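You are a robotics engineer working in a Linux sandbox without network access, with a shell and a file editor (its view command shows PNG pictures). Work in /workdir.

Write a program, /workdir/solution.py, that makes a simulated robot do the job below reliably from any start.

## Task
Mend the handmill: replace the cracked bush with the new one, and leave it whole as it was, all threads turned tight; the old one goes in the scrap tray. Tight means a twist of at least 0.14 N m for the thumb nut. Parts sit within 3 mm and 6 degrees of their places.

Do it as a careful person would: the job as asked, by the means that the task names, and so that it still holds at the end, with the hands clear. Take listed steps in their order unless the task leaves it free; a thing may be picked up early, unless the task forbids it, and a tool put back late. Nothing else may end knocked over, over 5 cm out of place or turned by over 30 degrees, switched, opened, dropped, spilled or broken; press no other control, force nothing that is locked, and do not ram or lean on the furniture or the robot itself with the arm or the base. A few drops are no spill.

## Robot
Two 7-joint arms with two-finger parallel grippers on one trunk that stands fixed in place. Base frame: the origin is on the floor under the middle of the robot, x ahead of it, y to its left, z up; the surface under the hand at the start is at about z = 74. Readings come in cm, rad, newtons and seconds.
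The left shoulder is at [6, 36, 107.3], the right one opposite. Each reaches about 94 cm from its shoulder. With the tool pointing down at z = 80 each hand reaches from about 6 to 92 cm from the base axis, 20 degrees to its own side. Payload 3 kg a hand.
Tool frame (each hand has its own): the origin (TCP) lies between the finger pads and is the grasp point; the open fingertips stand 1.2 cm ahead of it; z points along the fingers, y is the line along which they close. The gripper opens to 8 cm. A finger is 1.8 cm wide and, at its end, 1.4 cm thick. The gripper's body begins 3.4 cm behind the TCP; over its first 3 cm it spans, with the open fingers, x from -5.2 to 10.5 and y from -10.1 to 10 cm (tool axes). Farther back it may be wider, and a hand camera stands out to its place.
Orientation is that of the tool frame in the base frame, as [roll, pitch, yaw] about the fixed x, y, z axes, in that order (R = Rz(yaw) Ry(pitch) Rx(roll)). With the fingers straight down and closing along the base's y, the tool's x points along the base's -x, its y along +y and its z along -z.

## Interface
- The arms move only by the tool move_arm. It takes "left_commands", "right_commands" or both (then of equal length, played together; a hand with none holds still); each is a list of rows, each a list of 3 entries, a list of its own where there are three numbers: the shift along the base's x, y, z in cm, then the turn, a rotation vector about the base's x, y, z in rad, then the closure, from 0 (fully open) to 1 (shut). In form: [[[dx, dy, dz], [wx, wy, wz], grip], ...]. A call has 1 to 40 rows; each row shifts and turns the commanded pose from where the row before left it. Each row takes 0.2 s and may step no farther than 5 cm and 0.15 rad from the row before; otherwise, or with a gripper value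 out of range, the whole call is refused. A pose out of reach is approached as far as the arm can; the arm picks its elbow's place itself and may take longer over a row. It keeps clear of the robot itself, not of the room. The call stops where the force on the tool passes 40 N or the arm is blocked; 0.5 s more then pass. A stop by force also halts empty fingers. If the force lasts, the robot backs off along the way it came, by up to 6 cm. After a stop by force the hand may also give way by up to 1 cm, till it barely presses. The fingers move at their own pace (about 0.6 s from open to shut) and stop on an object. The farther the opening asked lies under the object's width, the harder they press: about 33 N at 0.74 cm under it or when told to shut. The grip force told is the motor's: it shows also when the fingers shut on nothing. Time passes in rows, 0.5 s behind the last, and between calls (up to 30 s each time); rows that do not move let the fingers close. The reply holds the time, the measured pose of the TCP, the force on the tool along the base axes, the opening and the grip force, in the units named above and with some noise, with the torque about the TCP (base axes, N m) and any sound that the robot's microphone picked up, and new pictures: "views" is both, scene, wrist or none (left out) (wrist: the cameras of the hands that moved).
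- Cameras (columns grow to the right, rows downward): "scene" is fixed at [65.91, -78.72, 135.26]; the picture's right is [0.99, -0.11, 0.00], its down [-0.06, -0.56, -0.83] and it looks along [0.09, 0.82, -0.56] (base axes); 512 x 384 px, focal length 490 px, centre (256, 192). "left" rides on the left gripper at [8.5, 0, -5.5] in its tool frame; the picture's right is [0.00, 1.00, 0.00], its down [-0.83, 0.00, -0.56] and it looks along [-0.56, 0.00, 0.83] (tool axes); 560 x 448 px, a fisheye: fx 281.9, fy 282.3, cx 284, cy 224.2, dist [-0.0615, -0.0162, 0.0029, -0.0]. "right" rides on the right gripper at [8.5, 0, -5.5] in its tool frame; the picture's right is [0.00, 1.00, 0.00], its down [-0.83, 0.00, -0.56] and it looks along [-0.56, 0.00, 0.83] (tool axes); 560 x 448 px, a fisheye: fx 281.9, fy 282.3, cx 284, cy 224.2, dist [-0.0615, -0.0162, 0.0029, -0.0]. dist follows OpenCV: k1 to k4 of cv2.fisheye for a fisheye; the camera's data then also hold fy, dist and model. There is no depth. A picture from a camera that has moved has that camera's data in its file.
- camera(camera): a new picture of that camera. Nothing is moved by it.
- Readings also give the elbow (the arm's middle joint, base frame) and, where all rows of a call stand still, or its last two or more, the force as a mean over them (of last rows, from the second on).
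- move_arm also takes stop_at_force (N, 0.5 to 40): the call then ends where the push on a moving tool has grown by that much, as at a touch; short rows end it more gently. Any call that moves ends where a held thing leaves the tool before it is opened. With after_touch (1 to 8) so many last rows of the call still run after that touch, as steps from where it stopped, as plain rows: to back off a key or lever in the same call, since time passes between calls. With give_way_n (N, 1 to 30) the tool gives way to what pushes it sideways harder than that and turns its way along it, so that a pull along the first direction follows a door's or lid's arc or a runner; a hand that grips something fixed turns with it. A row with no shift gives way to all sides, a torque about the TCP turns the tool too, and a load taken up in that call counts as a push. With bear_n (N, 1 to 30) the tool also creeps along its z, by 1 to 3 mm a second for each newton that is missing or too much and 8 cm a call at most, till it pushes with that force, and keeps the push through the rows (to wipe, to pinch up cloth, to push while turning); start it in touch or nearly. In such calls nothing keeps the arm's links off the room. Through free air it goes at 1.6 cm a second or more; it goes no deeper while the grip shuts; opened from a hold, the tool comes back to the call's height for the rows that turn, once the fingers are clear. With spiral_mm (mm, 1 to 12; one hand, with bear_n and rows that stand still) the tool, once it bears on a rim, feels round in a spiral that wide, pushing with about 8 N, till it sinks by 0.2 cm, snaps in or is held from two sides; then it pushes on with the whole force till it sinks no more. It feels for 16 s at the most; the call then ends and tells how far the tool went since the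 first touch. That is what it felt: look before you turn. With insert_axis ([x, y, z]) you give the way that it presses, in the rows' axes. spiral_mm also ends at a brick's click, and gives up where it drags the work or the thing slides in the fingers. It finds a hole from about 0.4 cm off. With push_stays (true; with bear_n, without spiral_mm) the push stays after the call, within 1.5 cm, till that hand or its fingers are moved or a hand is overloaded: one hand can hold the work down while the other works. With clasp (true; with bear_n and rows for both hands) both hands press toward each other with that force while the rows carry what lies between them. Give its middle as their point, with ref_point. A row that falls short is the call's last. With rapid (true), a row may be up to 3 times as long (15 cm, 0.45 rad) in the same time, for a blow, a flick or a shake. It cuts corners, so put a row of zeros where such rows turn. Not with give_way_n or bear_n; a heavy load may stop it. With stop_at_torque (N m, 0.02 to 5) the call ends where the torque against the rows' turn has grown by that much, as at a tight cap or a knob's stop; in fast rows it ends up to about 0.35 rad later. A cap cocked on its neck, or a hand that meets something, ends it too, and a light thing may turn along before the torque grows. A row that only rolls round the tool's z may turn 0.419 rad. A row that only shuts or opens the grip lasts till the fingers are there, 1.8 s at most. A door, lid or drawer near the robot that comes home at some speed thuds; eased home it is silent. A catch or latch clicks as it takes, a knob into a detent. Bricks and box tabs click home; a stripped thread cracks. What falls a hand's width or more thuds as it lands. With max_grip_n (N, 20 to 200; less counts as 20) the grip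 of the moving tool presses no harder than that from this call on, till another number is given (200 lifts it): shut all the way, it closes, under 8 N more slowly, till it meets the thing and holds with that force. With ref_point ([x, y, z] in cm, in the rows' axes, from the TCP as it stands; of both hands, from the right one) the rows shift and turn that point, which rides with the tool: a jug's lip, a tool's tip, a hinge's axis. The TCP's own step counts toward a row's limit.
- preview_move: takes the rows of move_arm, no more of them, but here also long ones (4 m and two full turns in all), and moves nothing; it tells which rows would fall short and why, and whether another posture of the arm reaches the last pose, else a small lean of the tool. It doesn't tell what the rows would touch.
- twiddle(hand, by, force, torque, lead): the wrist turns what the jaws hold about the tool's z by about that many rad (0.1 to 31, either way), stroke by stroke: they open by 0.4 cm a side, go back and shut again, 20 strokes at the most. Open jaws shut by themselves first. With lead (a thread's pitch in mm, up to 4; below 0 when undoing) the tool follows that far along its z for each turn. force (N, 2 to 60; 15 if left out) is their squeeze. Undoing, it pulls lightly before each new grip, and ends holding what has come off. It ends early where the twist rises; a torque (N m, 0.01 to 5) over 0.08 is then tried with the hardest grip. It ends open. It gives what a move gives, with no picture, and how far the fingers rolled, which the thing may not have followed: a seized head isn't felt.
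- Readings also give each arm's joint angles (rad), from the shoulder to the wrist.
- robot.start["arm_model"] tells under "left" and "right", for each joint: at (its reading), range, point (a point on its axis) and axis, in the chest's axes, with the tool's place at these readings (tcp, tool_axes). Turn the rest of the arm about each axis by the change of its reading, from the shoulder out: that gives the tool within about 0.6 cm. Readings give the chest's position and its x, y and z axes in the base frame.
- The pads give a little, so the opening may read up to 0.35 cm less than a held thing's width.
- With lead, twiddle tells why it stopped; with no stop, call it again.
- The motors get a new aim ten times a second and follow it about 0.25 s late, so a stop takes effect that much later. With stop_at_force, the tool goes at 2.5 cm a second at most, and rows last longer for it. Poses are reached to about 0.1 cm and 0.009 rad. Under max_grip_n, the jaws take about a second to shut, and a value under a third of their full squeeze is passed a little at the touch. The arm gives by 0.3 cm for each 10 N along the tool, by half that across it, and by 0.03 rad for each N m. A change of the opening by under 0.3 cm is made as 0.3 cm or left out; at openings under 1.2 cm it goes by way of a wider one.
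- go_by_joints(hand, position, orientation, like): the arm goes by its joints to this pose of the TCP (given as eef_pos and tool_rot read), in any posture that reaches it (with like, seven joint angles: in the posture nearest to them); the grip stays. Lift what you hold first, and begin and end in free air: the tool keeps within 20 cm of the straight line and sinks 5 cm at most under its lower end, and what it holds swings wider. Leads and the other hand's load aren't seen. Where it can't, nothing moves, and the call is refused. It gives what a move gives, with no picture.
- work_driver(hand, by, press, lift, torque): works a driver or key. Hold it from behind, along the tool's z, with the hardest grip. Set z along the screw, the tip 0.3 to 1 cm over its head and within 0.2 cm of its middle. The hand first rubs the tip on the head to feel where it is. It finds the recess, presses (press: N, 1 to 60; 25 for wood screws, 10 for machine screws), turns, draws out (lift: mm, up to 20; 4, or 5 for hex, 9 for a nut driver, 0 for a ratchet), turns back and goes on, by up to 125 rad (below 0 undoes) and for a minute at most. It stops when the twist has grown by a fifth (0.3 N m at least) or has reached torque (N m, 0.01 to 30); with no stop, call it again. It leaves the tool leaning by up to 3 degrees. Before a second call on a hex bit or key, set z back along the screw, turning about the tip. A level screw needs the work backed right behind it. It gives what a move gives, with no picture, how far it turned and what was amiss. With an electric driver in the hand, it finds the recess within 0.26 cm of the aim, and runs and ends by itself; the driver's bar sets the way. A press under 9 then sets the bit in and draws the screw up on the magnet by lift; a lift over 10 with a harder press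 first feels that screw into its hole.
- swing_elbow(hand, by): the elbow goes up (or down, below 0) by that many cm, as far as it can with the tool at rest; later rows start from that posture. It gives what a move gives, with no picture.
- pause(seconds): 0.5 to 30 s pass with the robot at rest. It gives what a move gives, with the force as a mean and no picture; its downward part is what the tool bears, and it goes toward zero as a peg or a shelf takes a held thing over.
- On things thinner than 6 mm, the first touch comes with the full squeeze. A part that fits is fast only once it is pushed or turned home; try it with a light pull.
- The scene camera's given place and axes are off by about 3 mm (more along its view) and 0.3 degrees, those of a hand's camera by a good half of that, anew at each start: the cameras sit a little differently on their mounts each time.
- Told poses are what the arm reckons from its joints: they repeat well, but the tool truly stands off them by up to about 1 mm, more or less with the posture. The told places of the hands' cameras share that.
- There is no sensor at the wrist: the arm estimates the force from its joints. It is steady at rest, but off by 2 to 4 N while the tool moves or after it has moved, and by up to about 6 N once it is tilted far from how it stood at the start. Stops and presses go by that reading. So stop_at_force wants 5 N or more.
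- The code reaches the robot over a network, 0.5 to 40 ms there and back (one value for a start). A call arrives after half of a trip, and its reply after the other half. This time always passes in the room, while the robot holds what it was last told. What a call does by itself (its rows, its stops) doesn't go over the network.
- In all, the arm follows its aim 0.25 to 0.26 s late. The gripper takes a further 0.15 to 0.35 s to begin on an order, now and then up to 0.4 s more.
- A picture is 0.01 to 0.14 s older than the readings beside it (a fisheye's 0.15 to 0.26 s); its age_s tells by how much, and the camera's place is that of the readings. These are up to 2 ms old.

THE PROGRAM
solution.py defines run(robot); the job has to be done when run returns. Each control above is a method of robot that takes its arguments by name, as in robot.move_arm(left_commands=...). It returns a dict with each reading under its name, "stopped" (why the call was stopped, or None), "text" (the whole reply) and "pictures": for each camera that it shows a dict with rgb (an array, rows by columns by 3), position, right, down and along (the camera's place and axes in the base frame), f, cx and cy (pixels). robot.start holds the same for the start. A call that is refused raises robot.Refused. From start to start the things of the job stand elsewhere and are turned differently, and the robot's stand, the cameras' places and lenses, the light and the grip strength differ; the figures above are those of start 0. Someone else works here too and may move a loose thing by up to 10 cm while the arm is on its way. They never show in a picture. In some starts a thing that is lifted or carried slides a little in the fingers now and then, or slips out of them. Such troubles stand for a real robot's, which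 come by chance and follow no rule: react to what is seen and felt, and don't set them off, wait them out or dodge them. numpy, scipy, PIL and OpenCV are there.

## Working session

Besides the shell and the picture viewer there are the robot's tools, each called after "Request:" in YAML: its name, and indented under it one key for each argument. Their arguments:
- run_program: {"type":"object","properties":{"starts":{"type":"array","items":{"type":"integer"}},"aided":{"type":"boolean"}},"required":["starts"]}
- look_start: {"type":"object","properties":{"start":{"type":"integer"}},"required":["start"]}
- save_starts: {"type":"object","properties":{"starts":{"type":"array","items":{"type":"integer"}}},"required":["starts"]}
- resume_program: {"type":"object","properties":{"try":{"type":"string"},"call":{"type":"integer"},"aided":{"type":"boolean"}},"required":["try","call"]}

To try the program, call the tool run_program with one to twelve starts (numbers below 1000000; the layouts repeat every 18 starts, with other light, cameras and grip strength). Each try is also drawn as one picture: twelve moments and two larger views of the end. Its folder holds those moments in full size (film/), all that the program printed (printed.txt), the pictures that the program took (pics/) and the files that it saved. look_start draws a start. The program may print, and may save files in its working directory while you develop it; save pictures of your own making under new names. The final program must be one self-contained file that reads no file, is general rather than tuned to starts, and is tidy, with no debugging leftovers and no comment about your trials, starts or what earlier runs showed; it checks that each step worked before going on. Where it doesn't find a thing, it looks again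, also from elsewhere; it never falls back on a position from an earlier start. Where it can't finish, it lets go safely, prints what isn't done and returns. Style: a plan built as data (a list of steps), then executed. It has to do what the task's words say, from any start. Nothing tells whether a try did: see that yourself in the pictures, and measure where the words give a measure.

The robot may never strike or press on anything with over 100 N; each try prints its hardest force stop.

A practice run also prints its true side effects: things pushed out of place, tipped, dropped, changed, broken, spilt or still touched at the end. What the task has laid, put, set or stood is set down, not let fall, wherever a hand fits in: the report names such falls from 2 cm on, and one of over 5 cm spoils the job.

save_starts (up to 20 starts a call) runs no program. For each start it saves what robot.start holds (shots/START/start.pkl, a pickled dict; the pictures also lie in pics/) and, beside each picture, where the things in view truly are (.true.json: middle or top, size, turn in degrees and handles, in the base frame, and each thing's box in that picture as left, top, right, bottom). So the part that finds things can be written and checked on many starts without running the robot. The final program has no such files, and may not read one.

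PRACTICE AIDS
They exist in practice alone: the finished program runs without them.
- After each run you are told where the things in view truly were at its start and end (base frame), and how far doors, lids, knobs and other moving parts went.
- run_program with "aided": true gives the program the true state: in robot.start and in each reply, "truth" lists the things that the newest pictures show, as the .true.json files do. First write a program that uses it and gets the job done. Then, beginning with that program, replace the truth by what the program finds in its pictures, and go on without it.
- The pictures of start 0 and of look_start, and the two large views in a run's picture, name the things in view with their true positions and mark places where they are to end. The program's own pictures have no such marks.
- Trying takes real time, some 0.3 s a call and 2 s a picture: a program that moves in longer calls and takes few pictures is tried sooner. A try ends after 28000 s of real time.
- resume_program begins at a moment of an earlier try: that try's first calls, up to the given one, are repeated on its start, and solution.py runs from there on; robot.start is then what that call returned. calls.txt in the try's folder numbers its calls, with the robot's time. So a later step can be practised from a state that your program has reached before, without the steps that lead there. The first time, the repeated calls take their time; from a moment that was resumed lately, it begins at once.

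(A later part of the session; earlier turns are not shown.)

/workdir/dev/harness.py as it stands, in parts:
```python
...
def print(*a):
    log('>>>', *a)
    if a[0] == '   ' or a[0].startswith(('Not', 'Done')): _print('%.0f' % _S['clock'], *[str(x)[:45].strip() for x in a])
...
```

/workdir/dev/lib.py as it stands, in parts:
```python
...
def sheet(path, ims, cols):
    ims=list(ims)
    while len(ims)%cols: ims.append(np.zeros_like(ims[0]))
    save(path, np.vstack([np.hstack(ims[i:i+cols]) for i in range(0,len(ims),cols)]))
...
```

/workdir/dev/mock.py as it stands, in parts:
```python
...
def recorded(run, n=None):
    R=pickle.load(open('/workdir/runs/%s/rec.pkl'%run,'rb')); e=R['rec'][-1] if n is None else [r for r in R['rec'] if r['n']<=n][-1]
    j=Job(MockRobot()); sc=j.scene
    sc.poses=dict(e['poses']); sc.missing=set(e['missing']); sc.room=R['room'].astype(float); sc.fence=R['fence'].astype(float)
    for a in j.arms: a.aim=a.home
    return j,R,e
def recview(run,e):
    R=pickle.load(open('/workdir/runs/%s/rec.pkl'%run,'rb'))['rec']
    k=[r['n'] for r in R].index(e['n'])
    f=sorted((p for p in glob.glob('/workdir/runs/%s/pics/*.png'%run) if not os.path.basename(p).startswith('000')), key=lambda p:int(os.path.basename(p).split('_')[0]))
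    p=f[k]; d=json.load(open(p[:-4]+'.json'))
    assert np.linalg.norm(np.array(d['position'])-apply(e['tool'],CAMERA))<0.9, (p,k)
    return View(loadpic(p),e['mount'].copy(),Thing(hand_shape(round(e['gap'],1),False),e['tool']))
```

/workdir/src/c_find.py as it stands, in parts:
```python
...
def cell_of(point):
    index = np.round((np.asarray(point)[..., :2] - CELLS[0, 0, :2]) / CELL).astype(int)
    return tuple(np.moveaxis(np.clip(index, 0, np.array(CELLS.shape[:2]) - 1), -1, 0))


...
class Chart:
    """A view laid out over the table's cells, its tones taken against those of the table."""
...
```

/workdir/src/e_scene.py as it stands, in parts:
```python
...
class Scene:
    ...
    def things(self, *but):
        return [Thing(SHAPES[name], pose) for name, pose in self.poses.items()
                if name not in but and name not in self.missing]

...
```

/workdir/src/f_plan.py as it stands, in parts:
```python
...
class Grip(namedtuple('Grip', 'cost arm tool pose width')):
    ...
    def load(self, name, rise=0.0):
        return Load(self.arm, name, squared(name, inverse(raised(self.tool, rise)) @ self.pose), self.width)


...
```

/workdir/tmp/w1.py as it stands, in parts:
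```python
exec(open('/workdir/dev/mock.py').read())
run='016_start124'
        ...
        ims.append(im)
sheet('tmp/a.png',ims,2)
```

Request:
run_program:
  starts: [124,113,114,116,117,118,119,126,129,133,141,142]

```text
start 124: the program ran to its end; ended at 651 s after 240 calls; force stops 0; side effects: none; picture: runs/017_start124/film.png
truly, at the start (base frame, cm): bed stone middle [76.4, -4.0, 79.6], turned -74.0 degrees; new bush middle [91.6, -25.6, 75.8], turned -179.0 degrees; runner stone middle [76.4, -4.0, 84.5], turned 76.0 degrees; thumb nut middle [76.4, -4.0, 84.9], turned -74.0 degrees; cracked bush middle [76.4, -4.0, 80.8], turned -74.0 degrees; scrap tray top [64.8, 16.1, 74.4], turned -127.0 degrees; scrap tray middle [64.8, 16.1, 75.1], turned -127.0 degrees
truly, at the end (base frame, cm): bed stone middle [76.3, -3.9, 79.6], turned -75.0 degrees; new bush middle [76.3, -3.9, 80.8], turned -156.0 degrees; runner stone middle [76.3, -3.9, 84.5], turned 76.0 degrees; thumb nut middle [76.3, -3.9, 84.9], turned -36.0 degrees; cracked bush middle [64.6, 15.8, 76.2], turned -72.0 degrees; scrap tray top [64.8, 16.1, 74.4], turned -127.0 degrees
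651 Done: the handmill is mended.

start 113: the program ran to its end; ended at 529 s after 200 calls; force stops 0; side effects: none; picture: runs/017_start113/film.png
truly, at the start (base frame, cm): bed stone middle [64.3, 5.2, 79.6], turned -96.0 degrees; new bush middle [80.7, 4.9, 75.8], turned 137.0 degrees; runner stone middle [64.3, 5.2, 84.5], turned 54.0 degrees; thumb nut middle [64.3, 5.2, 84.9], turned -96.0 degrees; cracked bush middle [64.3, 5.2, 80.8], turned -96.0 degrees; scrap tray top [78.0, 24.3, 74.4], turned -78.0 degrees; scrap tray middle [78.0, 24.3, 75.1], turned -78.0 degrees
truly, at the end (base frame, cm): bed stone middle [64.2, 5.2, 79.6], turned -96.0 degrees; new bush middle [64.2, 5.2, 80.8], turned 119.0 degrees; runner stone middle [64.2, 5.3, 84.5], turned 53.0 degrees; thumb nut middle [64.2, 5.2, 84.9], turned -31.0 degrees; cracked bush middle [77.3, 24.3, 76.2], turned -76.0 degrees; scrap tray top [78.0, 24.3, 74.4], turned -78.0 degrees
529 Done: the handmill is mended.

start 114: the program ran to its end; ended at 567 s after 214 calls; force stops 0; side effects: none; picture: runs/017_start114/film.png
truly, at the start (base frame, cm): bed stone middle [71.3, -0.2, 79.6], turned -107.0 degrees; new bush middle [74.1, -19.1, 75.8], turned -119.0 degrees; runner stone middle [71.3, -0.2, 84.5], turned 43.0 degrees; thumb nut middle [71.3, -0.2, 84.9], turned -107.0 degrees; cracked bush middle [71.3, -0.2, 80.8], turned -107.0 degrees; scrap tray top [68.9, 23.5, 74.4], turned -61.0 degrees; scrap tray middle [68.9, 23.5, 75.1], turned -61.0 degrees
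truly, at the end (base frame, cm): bed stone middle [71.3, 0.0, 79.6], turned -107.0 degrees; new bush middle [71.3, -0.1, 80.8], turned -106.0 degrees; runner stone middle [71.3, -0.1, 84.5], turned 42.0 degrees; thumb nut middle [71.3, 0.0, 84.9], turned -47.0 degrees; cracked bush middle [68.9, 23.5, 76.2], turned -81.0 degrees; scrap tray top [68.9, 23.5, 74.4], turned -61.0 degrees
567 Done: the handmill is mended.

start 116: the program ran to its end; ended at 255 s after 64 calls; force stops 0; side effects: none; picture: runs/017_start116/film.png
truly, at the start (base frame, cm): bed stone middle [67.0, -11.8, 79.6], turned -90.0 degrees; new bush middle [80.4, -18.6, 75.8], turned -111.0 degrees; runner stone middle [67.0, -11.8, 84.5], turned 60.0 degrees; thumb nut middle [67.0, -11.8, 84.9], turned -90.0 degrees; cracked bush middle [67.0, -11.8, 80.8], turned -90.0 degrees; scrap tray top [72.2, 6.5, 74.4], turned -114.0 degrees; scrap tray middle [72.2, 6.5, 75.1], turned -114.0 degrees
truly, at the end (base frame, cm): bed stone middle [67.0, -11.8, 79.6], turned -90.0 degrees; new bush middle [80.4, -18.6, 75.8], turned -111.0 degrees; runner stone middle [67.0, -11.8, 84.5], turned 60.0 degrees; thumb nut middle [67.0, -11.8, 84.9], turned -90.0 degrees; cracked bush middle [67.0, -11.8, 80.8], turned -90.0 degrees; scrap tray top [72.2, 6.5, 74.4], turned -114.0 degrees
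218  no hand can turn the nut
218  no hand can turn the nut
218  no hand can turn the nut
218  no hand can turn the nut
218  no hand can turn the nut
218  no hand can turn the nut
218  no hand can turn the nut
218  no hand can turn the nut
255 Not done: unscrew the thumb nut; lay the thumb nut asid

start 117: the program ran to its end; ended at 599 s after 227 calls; force stops 0; side effects: none; picture: runs/017_start117/film.png
truly, at the start (base frame, cm): bed stone middle [75.6, -11.3, 79.6], turned -111.0 degrees; new bush middle [82.8, -28.3, 75.8], turned -155.0 degrees; runner stone middle [75.6, -11.3, 84.5], turned 39.0 degrees; thumb nut middle [75.6, -11.3, 84.9], turned -111.0 degrees; cracked bush middle [75.6, -11.3, 80.8], turned -111.0 degrees; scrap tray top [80.4, 16.6, 74.4], turned -85.0 degrees; scrap tray middle [80.4, 16.6, 75.1], turned -85.0 degrees
truly, at the end (base frame, cm): bed stone middle [75.4, -11.3, 79.6], turned -111.0 degrees; new bush middle [75.4, -11.3, 80.8], turned -137.0 degrees; runner stone middle [75.5, -11.3, 84.5], turned 38.0 degrees; thumb nut middle [75.4, -11.3, 84.9], turned 25.0 degrees; cracked bush middle [80.6, 16.6, 76.2], turned -81.0 degrees; scrap tray top [80.4, 16.6, 74.4], turned -85.0 degrees
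186  the thumb nut slipped out of the fingers
599 Done: the handmill is mended.

start 118: the program ran to its end; ended at 862 s after 222 calls; force stops 0; side effects: none; picture: runs/017_start118/film.png
truly, at the start (base frame, cm): bed stone middle [67.8, -0.4, 79.6], turned -119.0 degrees; new bush middle [87.4, 7.0, 75.8], turned 152.0 degrees; runner stone middle [67.8, -0.4, 84.5], turned 31.0 degrees; thumb nut middle [67.8, -0.4, 84.9], turned -119.0 degrees; cracked bush middle [67.8, -0.4, 80.8], turned -119.0 degrees; scrap tray top [71.8, 20.4, 74.4], turned -74.0 degrees; scrap tray middle [71.8, 20.4, 75.1], turned -74.0 degrees
truly, at the end (base frame, cm): bed stone middle [67.8, -0.4, 79.6], turned -119.0 degrees; new bush middle [67.7, -0.4, 80.8], turned -89.0 degrees; runner stone middle [67.8, -0.3, 84.5], turned 31.0 degrees; thumb nut middle [66.8, -10.5, 75.4], turned -62.0 degrees; cracked bush middle [71.8, 20.4, 76.2], turned -83.0 degrees; scrap tray top [71.8, 20.4, 74.4], turned -74.0 degrees
456  the thumb nut slipped out of the fingers
482  no hand can take the thumb nut
538  no hand can take the thumb nut
596  no hand can take the thumb nut
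654  no hand can take the thumb nut
711  no hand can take the thumb nut
768  no hand can take the thumb nut
826  no hand can take the thumb nut
862 Not done: put the thumb nut back and turn it tight; tak

start 119: the program ran to its end; ended at 552 s after 212 calls; force stops 0; side effects: none; picture: runs/017_start119/film.png
truly, at the start (base frame, cm): bed stone middle [74.6, -5.8, 79.6], turned -79.0 degrees; new bush middle [60.1, -25.6, 75.8], turned 116.0 degrees; runner stone middle [74.6, -5.8, 84.5], turned 71.0 degrees; thumb nut middle [74.6, -5.8, 84.9], turned -79.0 degrees; cracked bush middle [74.6, -5.8, 80.8], turned -79.0 degrees; scrap tray top [79.2, 15.3, 74.4], turned -115.0 degrees; scrap tray middle [79.2, 15.3, 75.1], turned -115.0 degrees
truly, at the end (base frame, cm): bed stone middle [74.6, -5.7, 79.6], turned -80.0 degrees; new bush middle [74.6, -5.7, 80.8], turned 125.0 degrees; runner stone middle [74.6, -5.7, 84.5], turned 70.0 degrees; thumb nut middle [74.6, -5.7, 84.9], turned -17.0 degrees; cracked bush middle [79.3, 15.2, 76.2], turned -66.0 degrees; scrap tray top [79.2, 15.3, 74.4], turned -115.0 degrees
552 Done: the handmill is mended.

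start 126: the program ran to its end; ended at 556 s after 216 calls; force stops 0; side effects: none; picture: runs/017_start126/film.png
truly, at the start (base frame, cm): bed stone middle [78.9, -14.6, 79.6], turned -36.0 degrees; new bush middle [72.4, -31.6, 75.8], turned 96.0 degrees; runner stone middle [78.9, -14.6, 84.5], turned 114.0 degrees; thumb nut middle [78.9, -14.6, 84.9], turned -36.0 degrees; scrap tray top [89.0, 16.6, 74.4], turned -59.0 degrees; scrap tray middle [89.0, 16.6, 75.1], turned -59.0 degrees
truly, at the end (base frame, cm): bed stone middle [78.8, -14.7, 79.6], turned -37.0 degrees; runner stone middle [78.8, -14.7, 84.5], turned 113.0 degrees; thumb nut middle [78.8, -14.7, 84.9], turned -84.0 degrees; cracked bush middle [89.2, 16.8, 76.2], turned -18.0 degrees; scrap tray top [89.0, 16.6, 74.4], turned -59.0 degrees
556 Done: the handmill is mended.

start 129: the program ran to its end; ended at 546 s after 200 calls; force stops 0; side effects: none; picture: runs/017_start129/film.png
truly, at the start (base frame, cm): bed stone middle [80.0, -6.7, 79.6], turned -37.0 degrees; new bush middle [79.9, -29.2, 75.8], turned 115.0 degrees; runner stone middle [80.0, -6.7, 84.5], turned 113.0 degrees; thumb nut middle [80.0, -6.7, 84.9], turned -37.0 degrees; cracked bush middle [80.0, -6.7, 80.8], turned -37.0 degrees; scrap tray top [86.1, 17.4, 74.4], turned -70.0 degrees; scrap tray middle [86.1, 17.4, 75.1], turned -70.0 degrees
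truly, at the end (base frame, cm): bed stone middle [80.0, -6.7, 79.6], turned -38.0 degrees; new bush middle [79.9, -6.8, 80.8], turned 135.0 degrees; runner stone middle [79.9, -6.7, 84.5], turned 112.0 degrees; thumb nut middle [80.0, -6.7, 84.9], turned -92.0 degrees; cracked bush middle [86.3, 17.5, 76.2], turned -20.0 degrees; scrap tray top [86.1, 17.4, 74.4], turned -70.0 degrees
546 Done: the handmill is mended.

start 133: the program ran to its end; ended at 593 s after 220 calls; force stops 0; side effects: none; picture: runs/017_start133/film.png
truly, at the start (base frame, cm): bed stone middle [76.7, -5.9, 79.6], turned -126.0 degrees; new bush middle [78.1, -22.3, 75.8], turned 40.0 degrees; runner stone middle [76.7, -5.9, 84.5], turned 24.0 degrees; thumb nut middle [76.7, -5.9, 84.9], turned -126.0 degrees; cracked bush middle [76.7, -5.9, 80.8], turned -126.0 degrees; scrap tray top [90.3, 16.1, 74.4], turned -58.0 degrees; scrap tray middle [90.3, 16.1, 75.1], turned -58.0 degrees
truly, at the end (base frame, cm): bed stone middle [76.6, -6.0, 79.6], turned -126.0 degrees; runner stone middle [76.7, -6.0, 84.5], turned 25.0 degrees; thumb nut middle [76.6, -6.0, 84.9], turned -57.0 degrees; cracked bush middle [89.5, 17.4, 76.2], turned -108.0 degrees; scrap tray top [90.3, 16.1, 74.4], turned -58.0 degrees
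298  the new bush is not where it was
593 Done: the handmill is mended.

start 141: the program ran to its end; ended at 654 s after 211 calls; force stops 0; side effects: none; picture: runs/017_start141/film.png
truly, at the start (base frame, cm): bed stone middle [82.9, -12.3, 79.6], turned -123.0 degrees; new bush middle [60.0, -13.4, 75.8], turned 45.0 degrees; runner stone middle [82.9, -12.3, 84.5], turned 27.0 degrees; thumb nut middle [82.9, -12.3, 84.9], turned -123.0 degrees; cracked bush middle [82.9, -12.3, 80.8], turned -123.0 degrees; scrap tray top [71.8, 14.1, 74.4], turned -85.0 degrees; scrap tray middle [71.8, 14.1, 75.1], turned -85.0 degrees
truly, at the end (base frame, cm): bed stone middle [82.8, -12.2, 79.6], turned -123.0 degrees; new bush middle [82.8, -12.2, 80.8], turned 33.0 degrees; runner stone middle [82.8, -12.2, 84.5], turned 29.0 degrees; thumb nut middle [82.8, -12.2, 84.9], turned -31.0 degrees; cracked bush middle [71.7, 12.0, 76.2], turned -102.0 degrees; scrap tray top [71.8, 14.1, 74.4], turned -85.0 degrees
654 Done: the handmill is mended.

start 142: the program ran to its end; ended at 718 s after 255 calls; force stops 0; side effects: none; picture: runs/017_start142/film.png
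truly, at the start (base frame, cm): bed stone middle [76.4, -4.0, 79.6], turned -74.0 degrees; new bush middle [91.6, -25.6, 75.8], turned -179.0 degrees; runner stone middle [76.4, -4.0, 84.5], turned 76.0 degrees; thumb nut middle [76.4, -4.0, 84.9], turned -74.0 degrees; cracked bush middle [76.4, -4.0, 80.8], turned -74.0 degrees; scrap tray top [64.8, 16.1, 74.4], turned -127.0 degrees; scrap tray middle [64.8, 16.1, 75.1], turned -127.0 degrees
truly, at the end (base frame, cm): bed stone middle [76.4, -4.0, 79.6], turned -75.0 degrees; new bush middle [76.3, -4.1, 80.8], turned -155.0 degrees; runner stone middle [76.4, -4.1, 84.5], turned 75.0 degrees; thumb nut middle [76.4, -4.0, 84.9], turned -36.0 degrees; cracked bush middle [64.6, 15.9, 76.2], turned -78.0 degrees; scrap tray top [64.8, 16.1, 74.4], turned -127.0 degrees
718 Done: the handmill is mended.
```

```bash
cd /workdir; cut -c1-200 runs/017_start116/log.txt | grep -v ' mv ' | head -70;  grep -v ' mv ' runs/017_start118/log.txt | sed -n '/put the thumb nut back/,$p' | cut -c1-170 | head -40
```

```text
   0.0 #0 >>> find the mill, the tray and the new bush
   0.0 #0 route right to [ 40. -44. 108.] yaw 0 slant 0 top 108.0 q [ 0.   -0.42  0.08] 
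   2.2 #1 route left to [ 56.  22. 111.] yaw 0 slant 0 top 111.0 q [0.21 0.08 0.1 ] 
   4.8 #3 route left to [ 40.  44. 108.] yaw 0 slant 0 top 111.0 q [ 0.19 -0.11  0.08] 
   7.6 #4 route right to [ 56. -22. 111.] yaw 0 slant 0 top 111.0 q [-0.12 -0.64 -0.1 ] 
  11.3 #6 find_bed  
  11.3 #6 find_tray  
  11.3 #6 find_bed  
  11.3 #6 route right to [ 66.9  -12.25  98.5 ] yaw 21 slant 0 top 111.0 q [ 0.06 -0.11  0.2 ] 
  17.4 #8 route right to [ 66.9  -12.25  98.5 ] yaw 141 slant 0 top 98.5 q [0.15 0.41 0.26] 
  23.1 #10 route right to [65.77 -9.36 98.09] yaw -69 slant 15 camdown top 98.5 q [-0.11  0.46  0.56] 
  31.3 #12 measure_bed right [ 0.19 -0.03  0.04  0.    0.12  0.03] 3 views  
  31.3 #12 turn_runner q0.77  
  31.3 #12 spots new bush [[72.0, -4.0, 76.0], [74.0, 2.0, 76.0], [76.0, 8.0, 76.0], [67.0, 9.0, 76.0], [66.0, 6.0, 76.0], [60.0, -4.0, 76.0], [56.0, -15.0, 76.0]] (1.2s)
  31.3 #12 route right to [72.5 -3.5 92.5] yaw 26 slant 0 top 98.1 q [ 0.53  0.43 -0.05] 
  38.3 #14 route right to [71.14 -0.71 87.09] yaw -64 slant 15 camdown top 93.5 q [0.26 0.78 0.28] 
  43.8 #16 spots new bush [[68.0, -2.0, 76.0], [60.0, -10.0, 80.0], [78.0, 5.0, 76.0]] (1.2s)
  43.8 #16 identify new bush at [68.5 -2.5 75.5] q0.36  (3.3s)
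  43.8 #16 route right to [74.5  2.5 83.9] yaw -61 slant 0 top 93.4 q [ 0.6   0.85 -0.07] 
  52.0 #18 route right to [74.5  2.5 83.9] yaw 119 slant 0 top 93.0 q [0.49 1.08 0.04] (1.1s)
  60.6 #20 spots new bush [[72.0, -4.0, 80.0], [74.0, -8.0, 80.0], [78.0, 4.0, 76.0], [61.0, -10.0, 80.0], [94.0, 4.0, 76.0], [88.0, -3.0, 76.0]] (1.2s)
  60.6 #20 identify new bush at [77.5  4.5 75.5] q0.29  
  60.6 #20 identify new bush at [72.  -4.5 79.7] q0.46  (2.9s)
  60.6 #20 route right to [ 40. -44. 108.] yaw 0 slant 0 top 108.0 q [0.26 1.15 0.48] 
  70.5 #21 route left to [76.5  7.5 83.9] yaw -22 slant 0 top 108.0 q [-0.02 -0.65 -0.19] 
  76.1 #23 route left to [76.5  7.5 83.9] yaw -112 slant 0 top 93.0 q [0.34 0.96 0.07] 
  81.5 #25 spots new bush [[73.0, -2.0, 76.0], [74.0, -7.0, 80.0], [76.0, 12.0, 76.0], [78.0, 6.0, 76.0], [74.0, 3.0, 76.0], [88.0, 16.0, 76.0], [93.0, 10.0, 76.0], [62.0, -7.0, 80.0]] (1.2s)
  81.5 #25 identify new bush at [76.5 12.  75.5] q0.30  
  81.5 #25 identify new bush at [73.  -2.5 75.5] q0.30  
  81.5 #25 route left to [ 56.  22. 111.] yaw 0 slant 0 top 111.0 q [0.18 0.99 0.31] 
  90.2 #27 route left to [ 40.  44. 108.] yaw 0 slant 0 top 111.0 q [ 0.11 -0.11  0.16] 
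  92.9 #28 route right to [ 56. -22. 111.] yaw 0 slant 0 top 111.0 q [-0.46 -0.65  0.21] 
  96.6 #30 spots new bush [[72.0, -3.0, 76.0], [74.0, 2.0, 76.0], [76.0, 8.0, 76.0]] (1.2s)
  96.6 #30 route right to [ 40. -44. 108.] yaw 0 slant 0 top 111.0 q [-0.36 -0.14  0.61] 
 100.6 #31 route left to [ 70.  12. 106.] yaw -25 slant 0 top 108.0 q [-0.09 -0.64 -0.13] 
 105.1 #33 route left to [ 40.  44. 108.] yaw 0 slant 0 top 108.0 q [0.23 0.43 0.15] 
 108.6 #34 route right to [ 70. -12. 106.] yaw 25 slant 0 top 108.0 q [-0.46 -0.65  0.21] 
 113.1 #36 spots new bush [[72.0, -4.0, 76.0], [76.0, -7.0, 76.0], [74.0, 2.0, 76.0], [77.0, 8.0, 76.0]] (1.2s)
 113.1 #36 route right to [75.5 -7.  92.5] yaw -7 slant 0 top 106.0 q [-0.11  0.5   0.59] 
 118.1 #38 route right to [75.5 -7.  92.5] yaw 173 slant 0 top 98.1 q [0.13 0.85 0.41] 
 126.2 #40 spots new bush [[76.0, -8.0, 76.0], [90.0, -1.0, 76.0], [88.0, -14.0, 76.0]] (1.3s)
 126.2 #40 identify new bush at [76.  -8.5 75.5] q0.45  (3.3s)
 126.2 #40 route right to [ 40. -44. 108.] yaw 0 slant 0 top 108.0 q [-0.12  1.    0.85] 
 137.1 #41 route left to [ 52.   8. 104.] yaw 30 slant 0 top 108.0 q [-0.07 -0.64 -0.14] 
 141.4 #43 route left to [ 40.  44. 108.] yaw 0 slant 0 top 108.0 q [0.13 0.01 0.42] 
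 144.8 #44 route right to [ 52.  -8. 104.] yaw -30 slant 0 top 108.0 q [-0.97 -0.81  0.65] 
 149.1 #46 spots new bush [[68.0, -2.0, 76.0], [64.0, -14.0, 85.0], [66.0, 6.0, 76.0]] (1.2s)
 149.1 #46 route right to [ 40. -44. 108.] yaw 0 slant 0 top 108.0 q [-1.15 -0.8   1.46] 
 153.8 #47 route right to [71.24 -1.03 87.09] yaw 28 slant 15 top 108.0 q [-0.97 -0.81  0.65] 
 159.6 #49 route right to [ 40. -44. 108.] yaw 0 slant 0 top 108.0 q [-2.33 -1.23  2.36] 
 164.5 #50 route right to [67.03  0.24 87.09] yaw -62 slant 15 camdown top 108.0 q [-0.98 -0.81  0.65] 
 169.9 #52 spots new bush [[69.0, -2.0, 76.0], [60.0, -10.0, 80.0], [78.0, 4.0, 76.0], [66.0, 6.0, 76.0]] (1.2s)
 169.9 #52 identify new bush at [69.  -2.5 75.5] q0.45  (3.3s)
 169.9 #52 route right to [ 40. -44. 108.] yaw 0 slant 0 top 108.0 q [-1.74 -1.24  1.94] 
 178.9 #53 route right to [ 64.5 -13.5  92.7] yaw 81 slant 0 top 108.0 q [-0.96 -0.8   0.64] 
 183.7 #55 route right to [ 40. -44. 108.] yaw 0 slant 0 top 108.0 q [-0.48  0.64  0.95] 
 187.6 #56 route left to [ 64.5 -13.5  92.7] yaw -100 slant 0 top 108.0 q [-0.08 -0.65 -0.14] 
 193.4 #58 spots new bush [[70.0, -17.0, 80.0], [76.0, -4.0, 76.0], [60.0, -12.0, 80.0], [78.0, -14.0, 76.0], [122.0, 12.0, 76.0]] (1.2s)
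 193.4 #58 identify new bush at [ 60.  -12.5  79.7] q0.60  (5.3s)
 193.4 #58 identify new bush at [ 70.5 -17.   79.7] q0.62  (6.5s)
 193.4 #58 is_credible NO 
 193.4 #58 route left to [65.5  6.5 83.5] yaw -26 slant 0 top 93.4 q [0.54 0.89 0.26] 
 212.2 #60 route left to [65.5  6.5 83.5] yaw -116 slant 0 top 93.3 q [0.43 0.66 0.03] 
 218.2 #62 spots new bush [[72.0, -4.0, 76.0], [68.0, 10.0, 76.0], [76.0, 13.0, 76.0], [68.0, -2.0, 76.0], [81.0, 8.0, 76.0], [74.0, 3.0, 76.0]] (1.2s)
 218.2 #62 identify new bush at [67.5 10.5 75.5] q0.22  
 218.2 #62 identify new bush at [72.  -4.  75.5] q0.73  (2.1s)
 218.2 #62 is_credible NO 
 218.2 #62 >>> unscrew the thumb nut
 218.2 #62 choose None (31.6s)
 218.2 #62 >>>     no hand can turn the nut
 439.2 #152 >>> put the thumb nut back and turn it tight
 439.2 #153 choose ('right', '[ 68.06 -23.1   75.55] yaw 10 slant 0 cost 0') 
 439.2 #153 route right to [ 68.06 -23.1   92.9 ] yaw 10 slant 0 top 93.6 q [ 0.81  0.86 -0.46] 
 445.3 #156 measure bed q0.66  
 447.8 #158 measure thumb nut q0.84  
 453.1 #162 put_down thumb nut spindle [67.75 -0.38 84.7 ] lean 0
 453.1 #162 route right to [67.7  -0.41 89.21] yaw 30 slant 0 top 89.2 q [ 0.46  0.78 -0.26] 
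 455.6 #163 >>>     the thumb nut slipped out of the fingers
 455.6 #163 route right to [67.91 -7.96 96.2 ] yaw 24 slant 0 top 96.2 q [ 0.65  0.66 -0.26] 
 460.1 #166 route right to [67.91 -7.96 96.2 ] yaw -66 slant 0 top 96.2 q [ 0.66  0.52 -0.27] 
 465.0 #168 spots thumb nut [[66.0, -10.0, 76.0], [68.0, 72.0, 76.0], [94.0, 72.0, 76.0], [78.0, 72.0, 76.0], [74.0, 20.0, 76.0], [71.0, 18.0, 76.0], [66.0, -2.0, 85.0], 
 465.0 #168 route right to [ 66.5 -10.   83.5] yaw 83 slant 0 top 96.2 q [ 0.87  0.57 -0.53] 
 473.6 #170 route right to [ 66.5 -10.   87.5] yaw -67 slant 0 top 93.4 q [ 0.5   0.64 -0.1 ] (1.0s)
 481.5 #172 spots thumb nut [[66.0, -10.0, 76.0], [76.0, -8.0, 76.0], [68.0, -22.0, 76.0], [76.0, -23.0, 76.0]] (1.4s)
 481.5 #172 identify thumb nut at [ 66.5 -10.   75.5] q0.79  (4.4s)
 481.5 #172 choose None (31.6s)
 481.5 #172 >>>     no hand can take the thumb nut
 481.5 #172 route right to [ 67.39 -10.78  92.  ] yaw 22 slant 0 top 93.4 q [ 0.85  0.64 -0.5 ] 
 516.3 #174 route right to [ 67.39 -10.78  92.  ] yaw -68 slant 0 top 93.4 q [ 0.64  0.53 -0.28] 
 521.2 #176 spots thumb nut [[67.0, -10.0, 76.0], [95.0, 72.0, 76.0], [71.0, 18.0, 76.0], [80.0, 72.0, 76.0], [72.0, -6.0, 80.0], [76.0, -6.0, 76.0], [87.0, 72.0, 76.0]] 
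 521.2 #176 route right to [ 67.  -10.   83.5] yaw 83 slant 0 top 93.4 q [ 0.85  0.58 -0.53] 
 530.0 #178 route right to [ 67.81 -11.9   83.23] yaw -67 slant 15 top 93.3 q [ 0.49  0.65 -0.09] (1.2s)
 538.5 #180 spots thumb nut [[66.0, -10.0, 76.0], [76.0, -7.0, 76.0], [69.0, -22.0, 76.0], [79.0, -22.0, 76.0], [76.0, -24.0, 76.0]] (1.2s)
 538.5 #180 identify thumb nut at [ 66.5 -10.   75.5] q0.84  (4.5s)
 538.5 #180 choose None (31.3s)
 538.5 #180 >>>     no hand can take the thumb nut
 538.5 #180 route right to [ 67.4  -10.76  92.  ] yaw 22 slant 0 top 93.4 q [ 0.64  0.72 -0.37] 
 573.7 #182 route right to [ 67.4  -10.76  92.  ] yaw -68 slant 0 top 93.4 q [ 0.64  0.53 -0.29] 
 578.5 #184 spots thumb nut [[67.0, -10.0, 76.0], [96.0, 72.0, 76.0], [71.0, 18.0, 76.0], [80.0, 72.0, 76.0], [76.0, -6.0, 76.0], [87.0, 72.0, 76.0]] (1.2s)
 578.5 #184 route right to [ 67.  -10.   83.5] yaw 83 slant 0 top 93.4 q [ 0.87  0.58 -0.55] 
 587.4 #186 route right to [ 67.81 -11.9   83.23] yaw -67 slant 15 top 93.3 q [ 0.5   0.65 -0.1 ] (1.3s)
 596.0 #188 spots thumb nut [[66.0, -10.0, 76.0], [76.0, -7.0, 76.0], [70.0, -22.0, 76.0], [80.0, -22.0, 76.0], [76.0, -24.0, 76.0]] (1.1s)
 596.0 #188 identify thumb nut at [ 66.5 -10.   75.5] q0.87  (4.1s)
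 596.0 #188 choose None (30.1s)
 596.0 #188 >>>     no hand can take the thumb nut
 596.0 #188 route right to [ 67.39 -10.76  92.  ] yaw 22 slant 0 top 93.4 q [ 0.65  0.72 -0.37] 
 631.2 #190 route right to [ 67.39 -10.76  92.  ] yaw -68 slant 0 top 93.4 q [ 0.64  0.53 -0.29] 
 636.3 #192 spots thumb nut [[67.0, -10.0, 76.0], [71.0, 18.0, 76.0], [96.0, 72.0, 76.0], [80.0, 72.0, 76.0], [76.0, -6.0, 76.0], [88.0, 72.0, 76.0]] (1.2s)
 636.3 #192 route right to [ 67.  -10.   83.5] yaw 83 slant 0 top 93.4 q [ 0.87  0.59 -0.55] 
 645.1 #194 route right to [ 67.81 -11.9   83.23] yaw -67 slant 15 top 93.3 q [ 0.5   0.66 -0.1 ] (1.2s)
```

View /workdir/runs/017_start116/film.png

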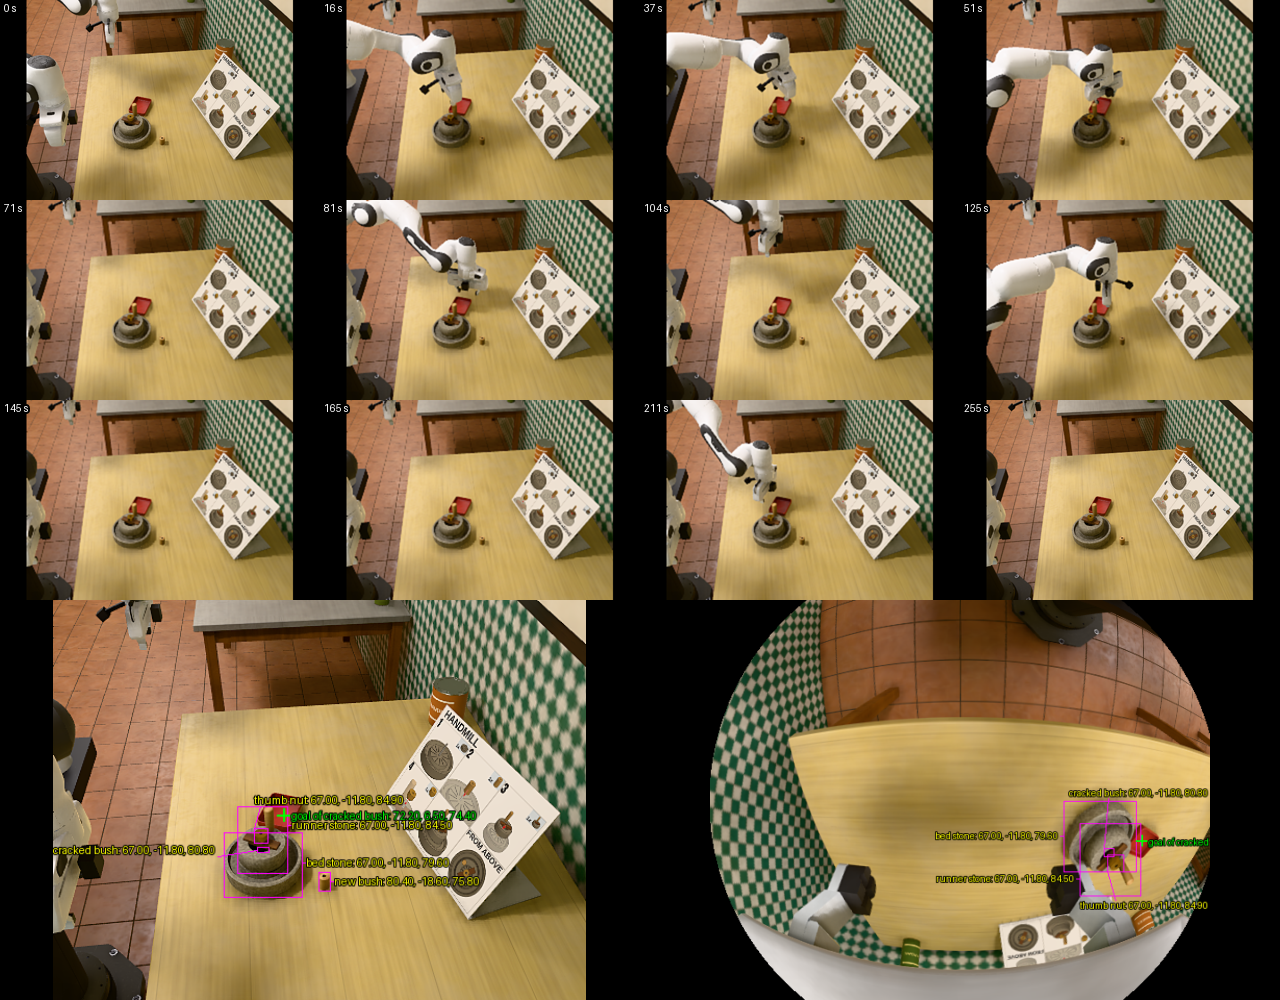

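View /workdir/runs/017_start118/film.png

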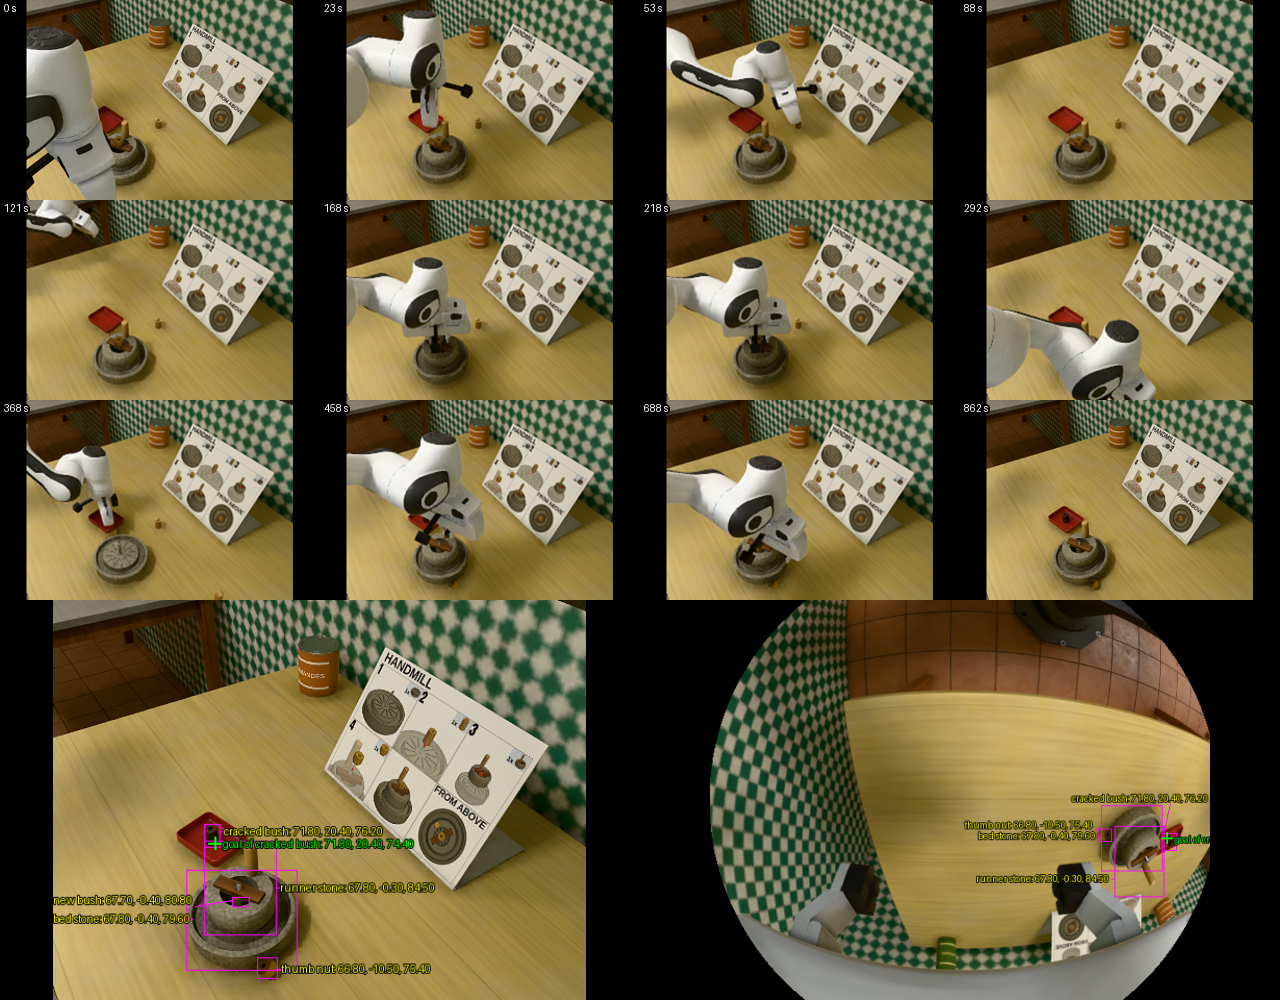

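```bash
cd /workdir && cat > tmp/w2.py <<'E'
exec(open('/workdir/dev/mock.py').read())
run=sys.argv[1]
R=pickle.load(open('runs/%s/rec.pkl'%run,'rb'))
j,_,e=recorded(run,14); sc=j.scene
vs=[recview(run,e) for e in R['rec'][:2]]
ims=[v.rgb.astype(np.uint8) for v in vs]
charts=[Chart(v,0.0,sc.things()) for v in vs]
def m(a): return cv2.resize(np.repeat(np.clip(a*255,0,255).astype(np.uint8)[::-1,::-1,None],3,2),(560,448),interpolation=0)
ims+=[m(sc.room/20)]+[m(c.bare*0.6+c.open*0.3) for c in charts]+[m(charts[1].red*4+0.5)]
sheet('tmp/a.png',ims,3)
print(sc.room[cell_of([80.4,-18.6])], [c.table_tone for c in charts])
E
python3 tmp/w2.py 017_start116
```

```text
0.0 [array([5.34, 0.17, 0.51], dtype=float32), array([5.57, 0.16, 0.5 ], dtype=float32)]
```

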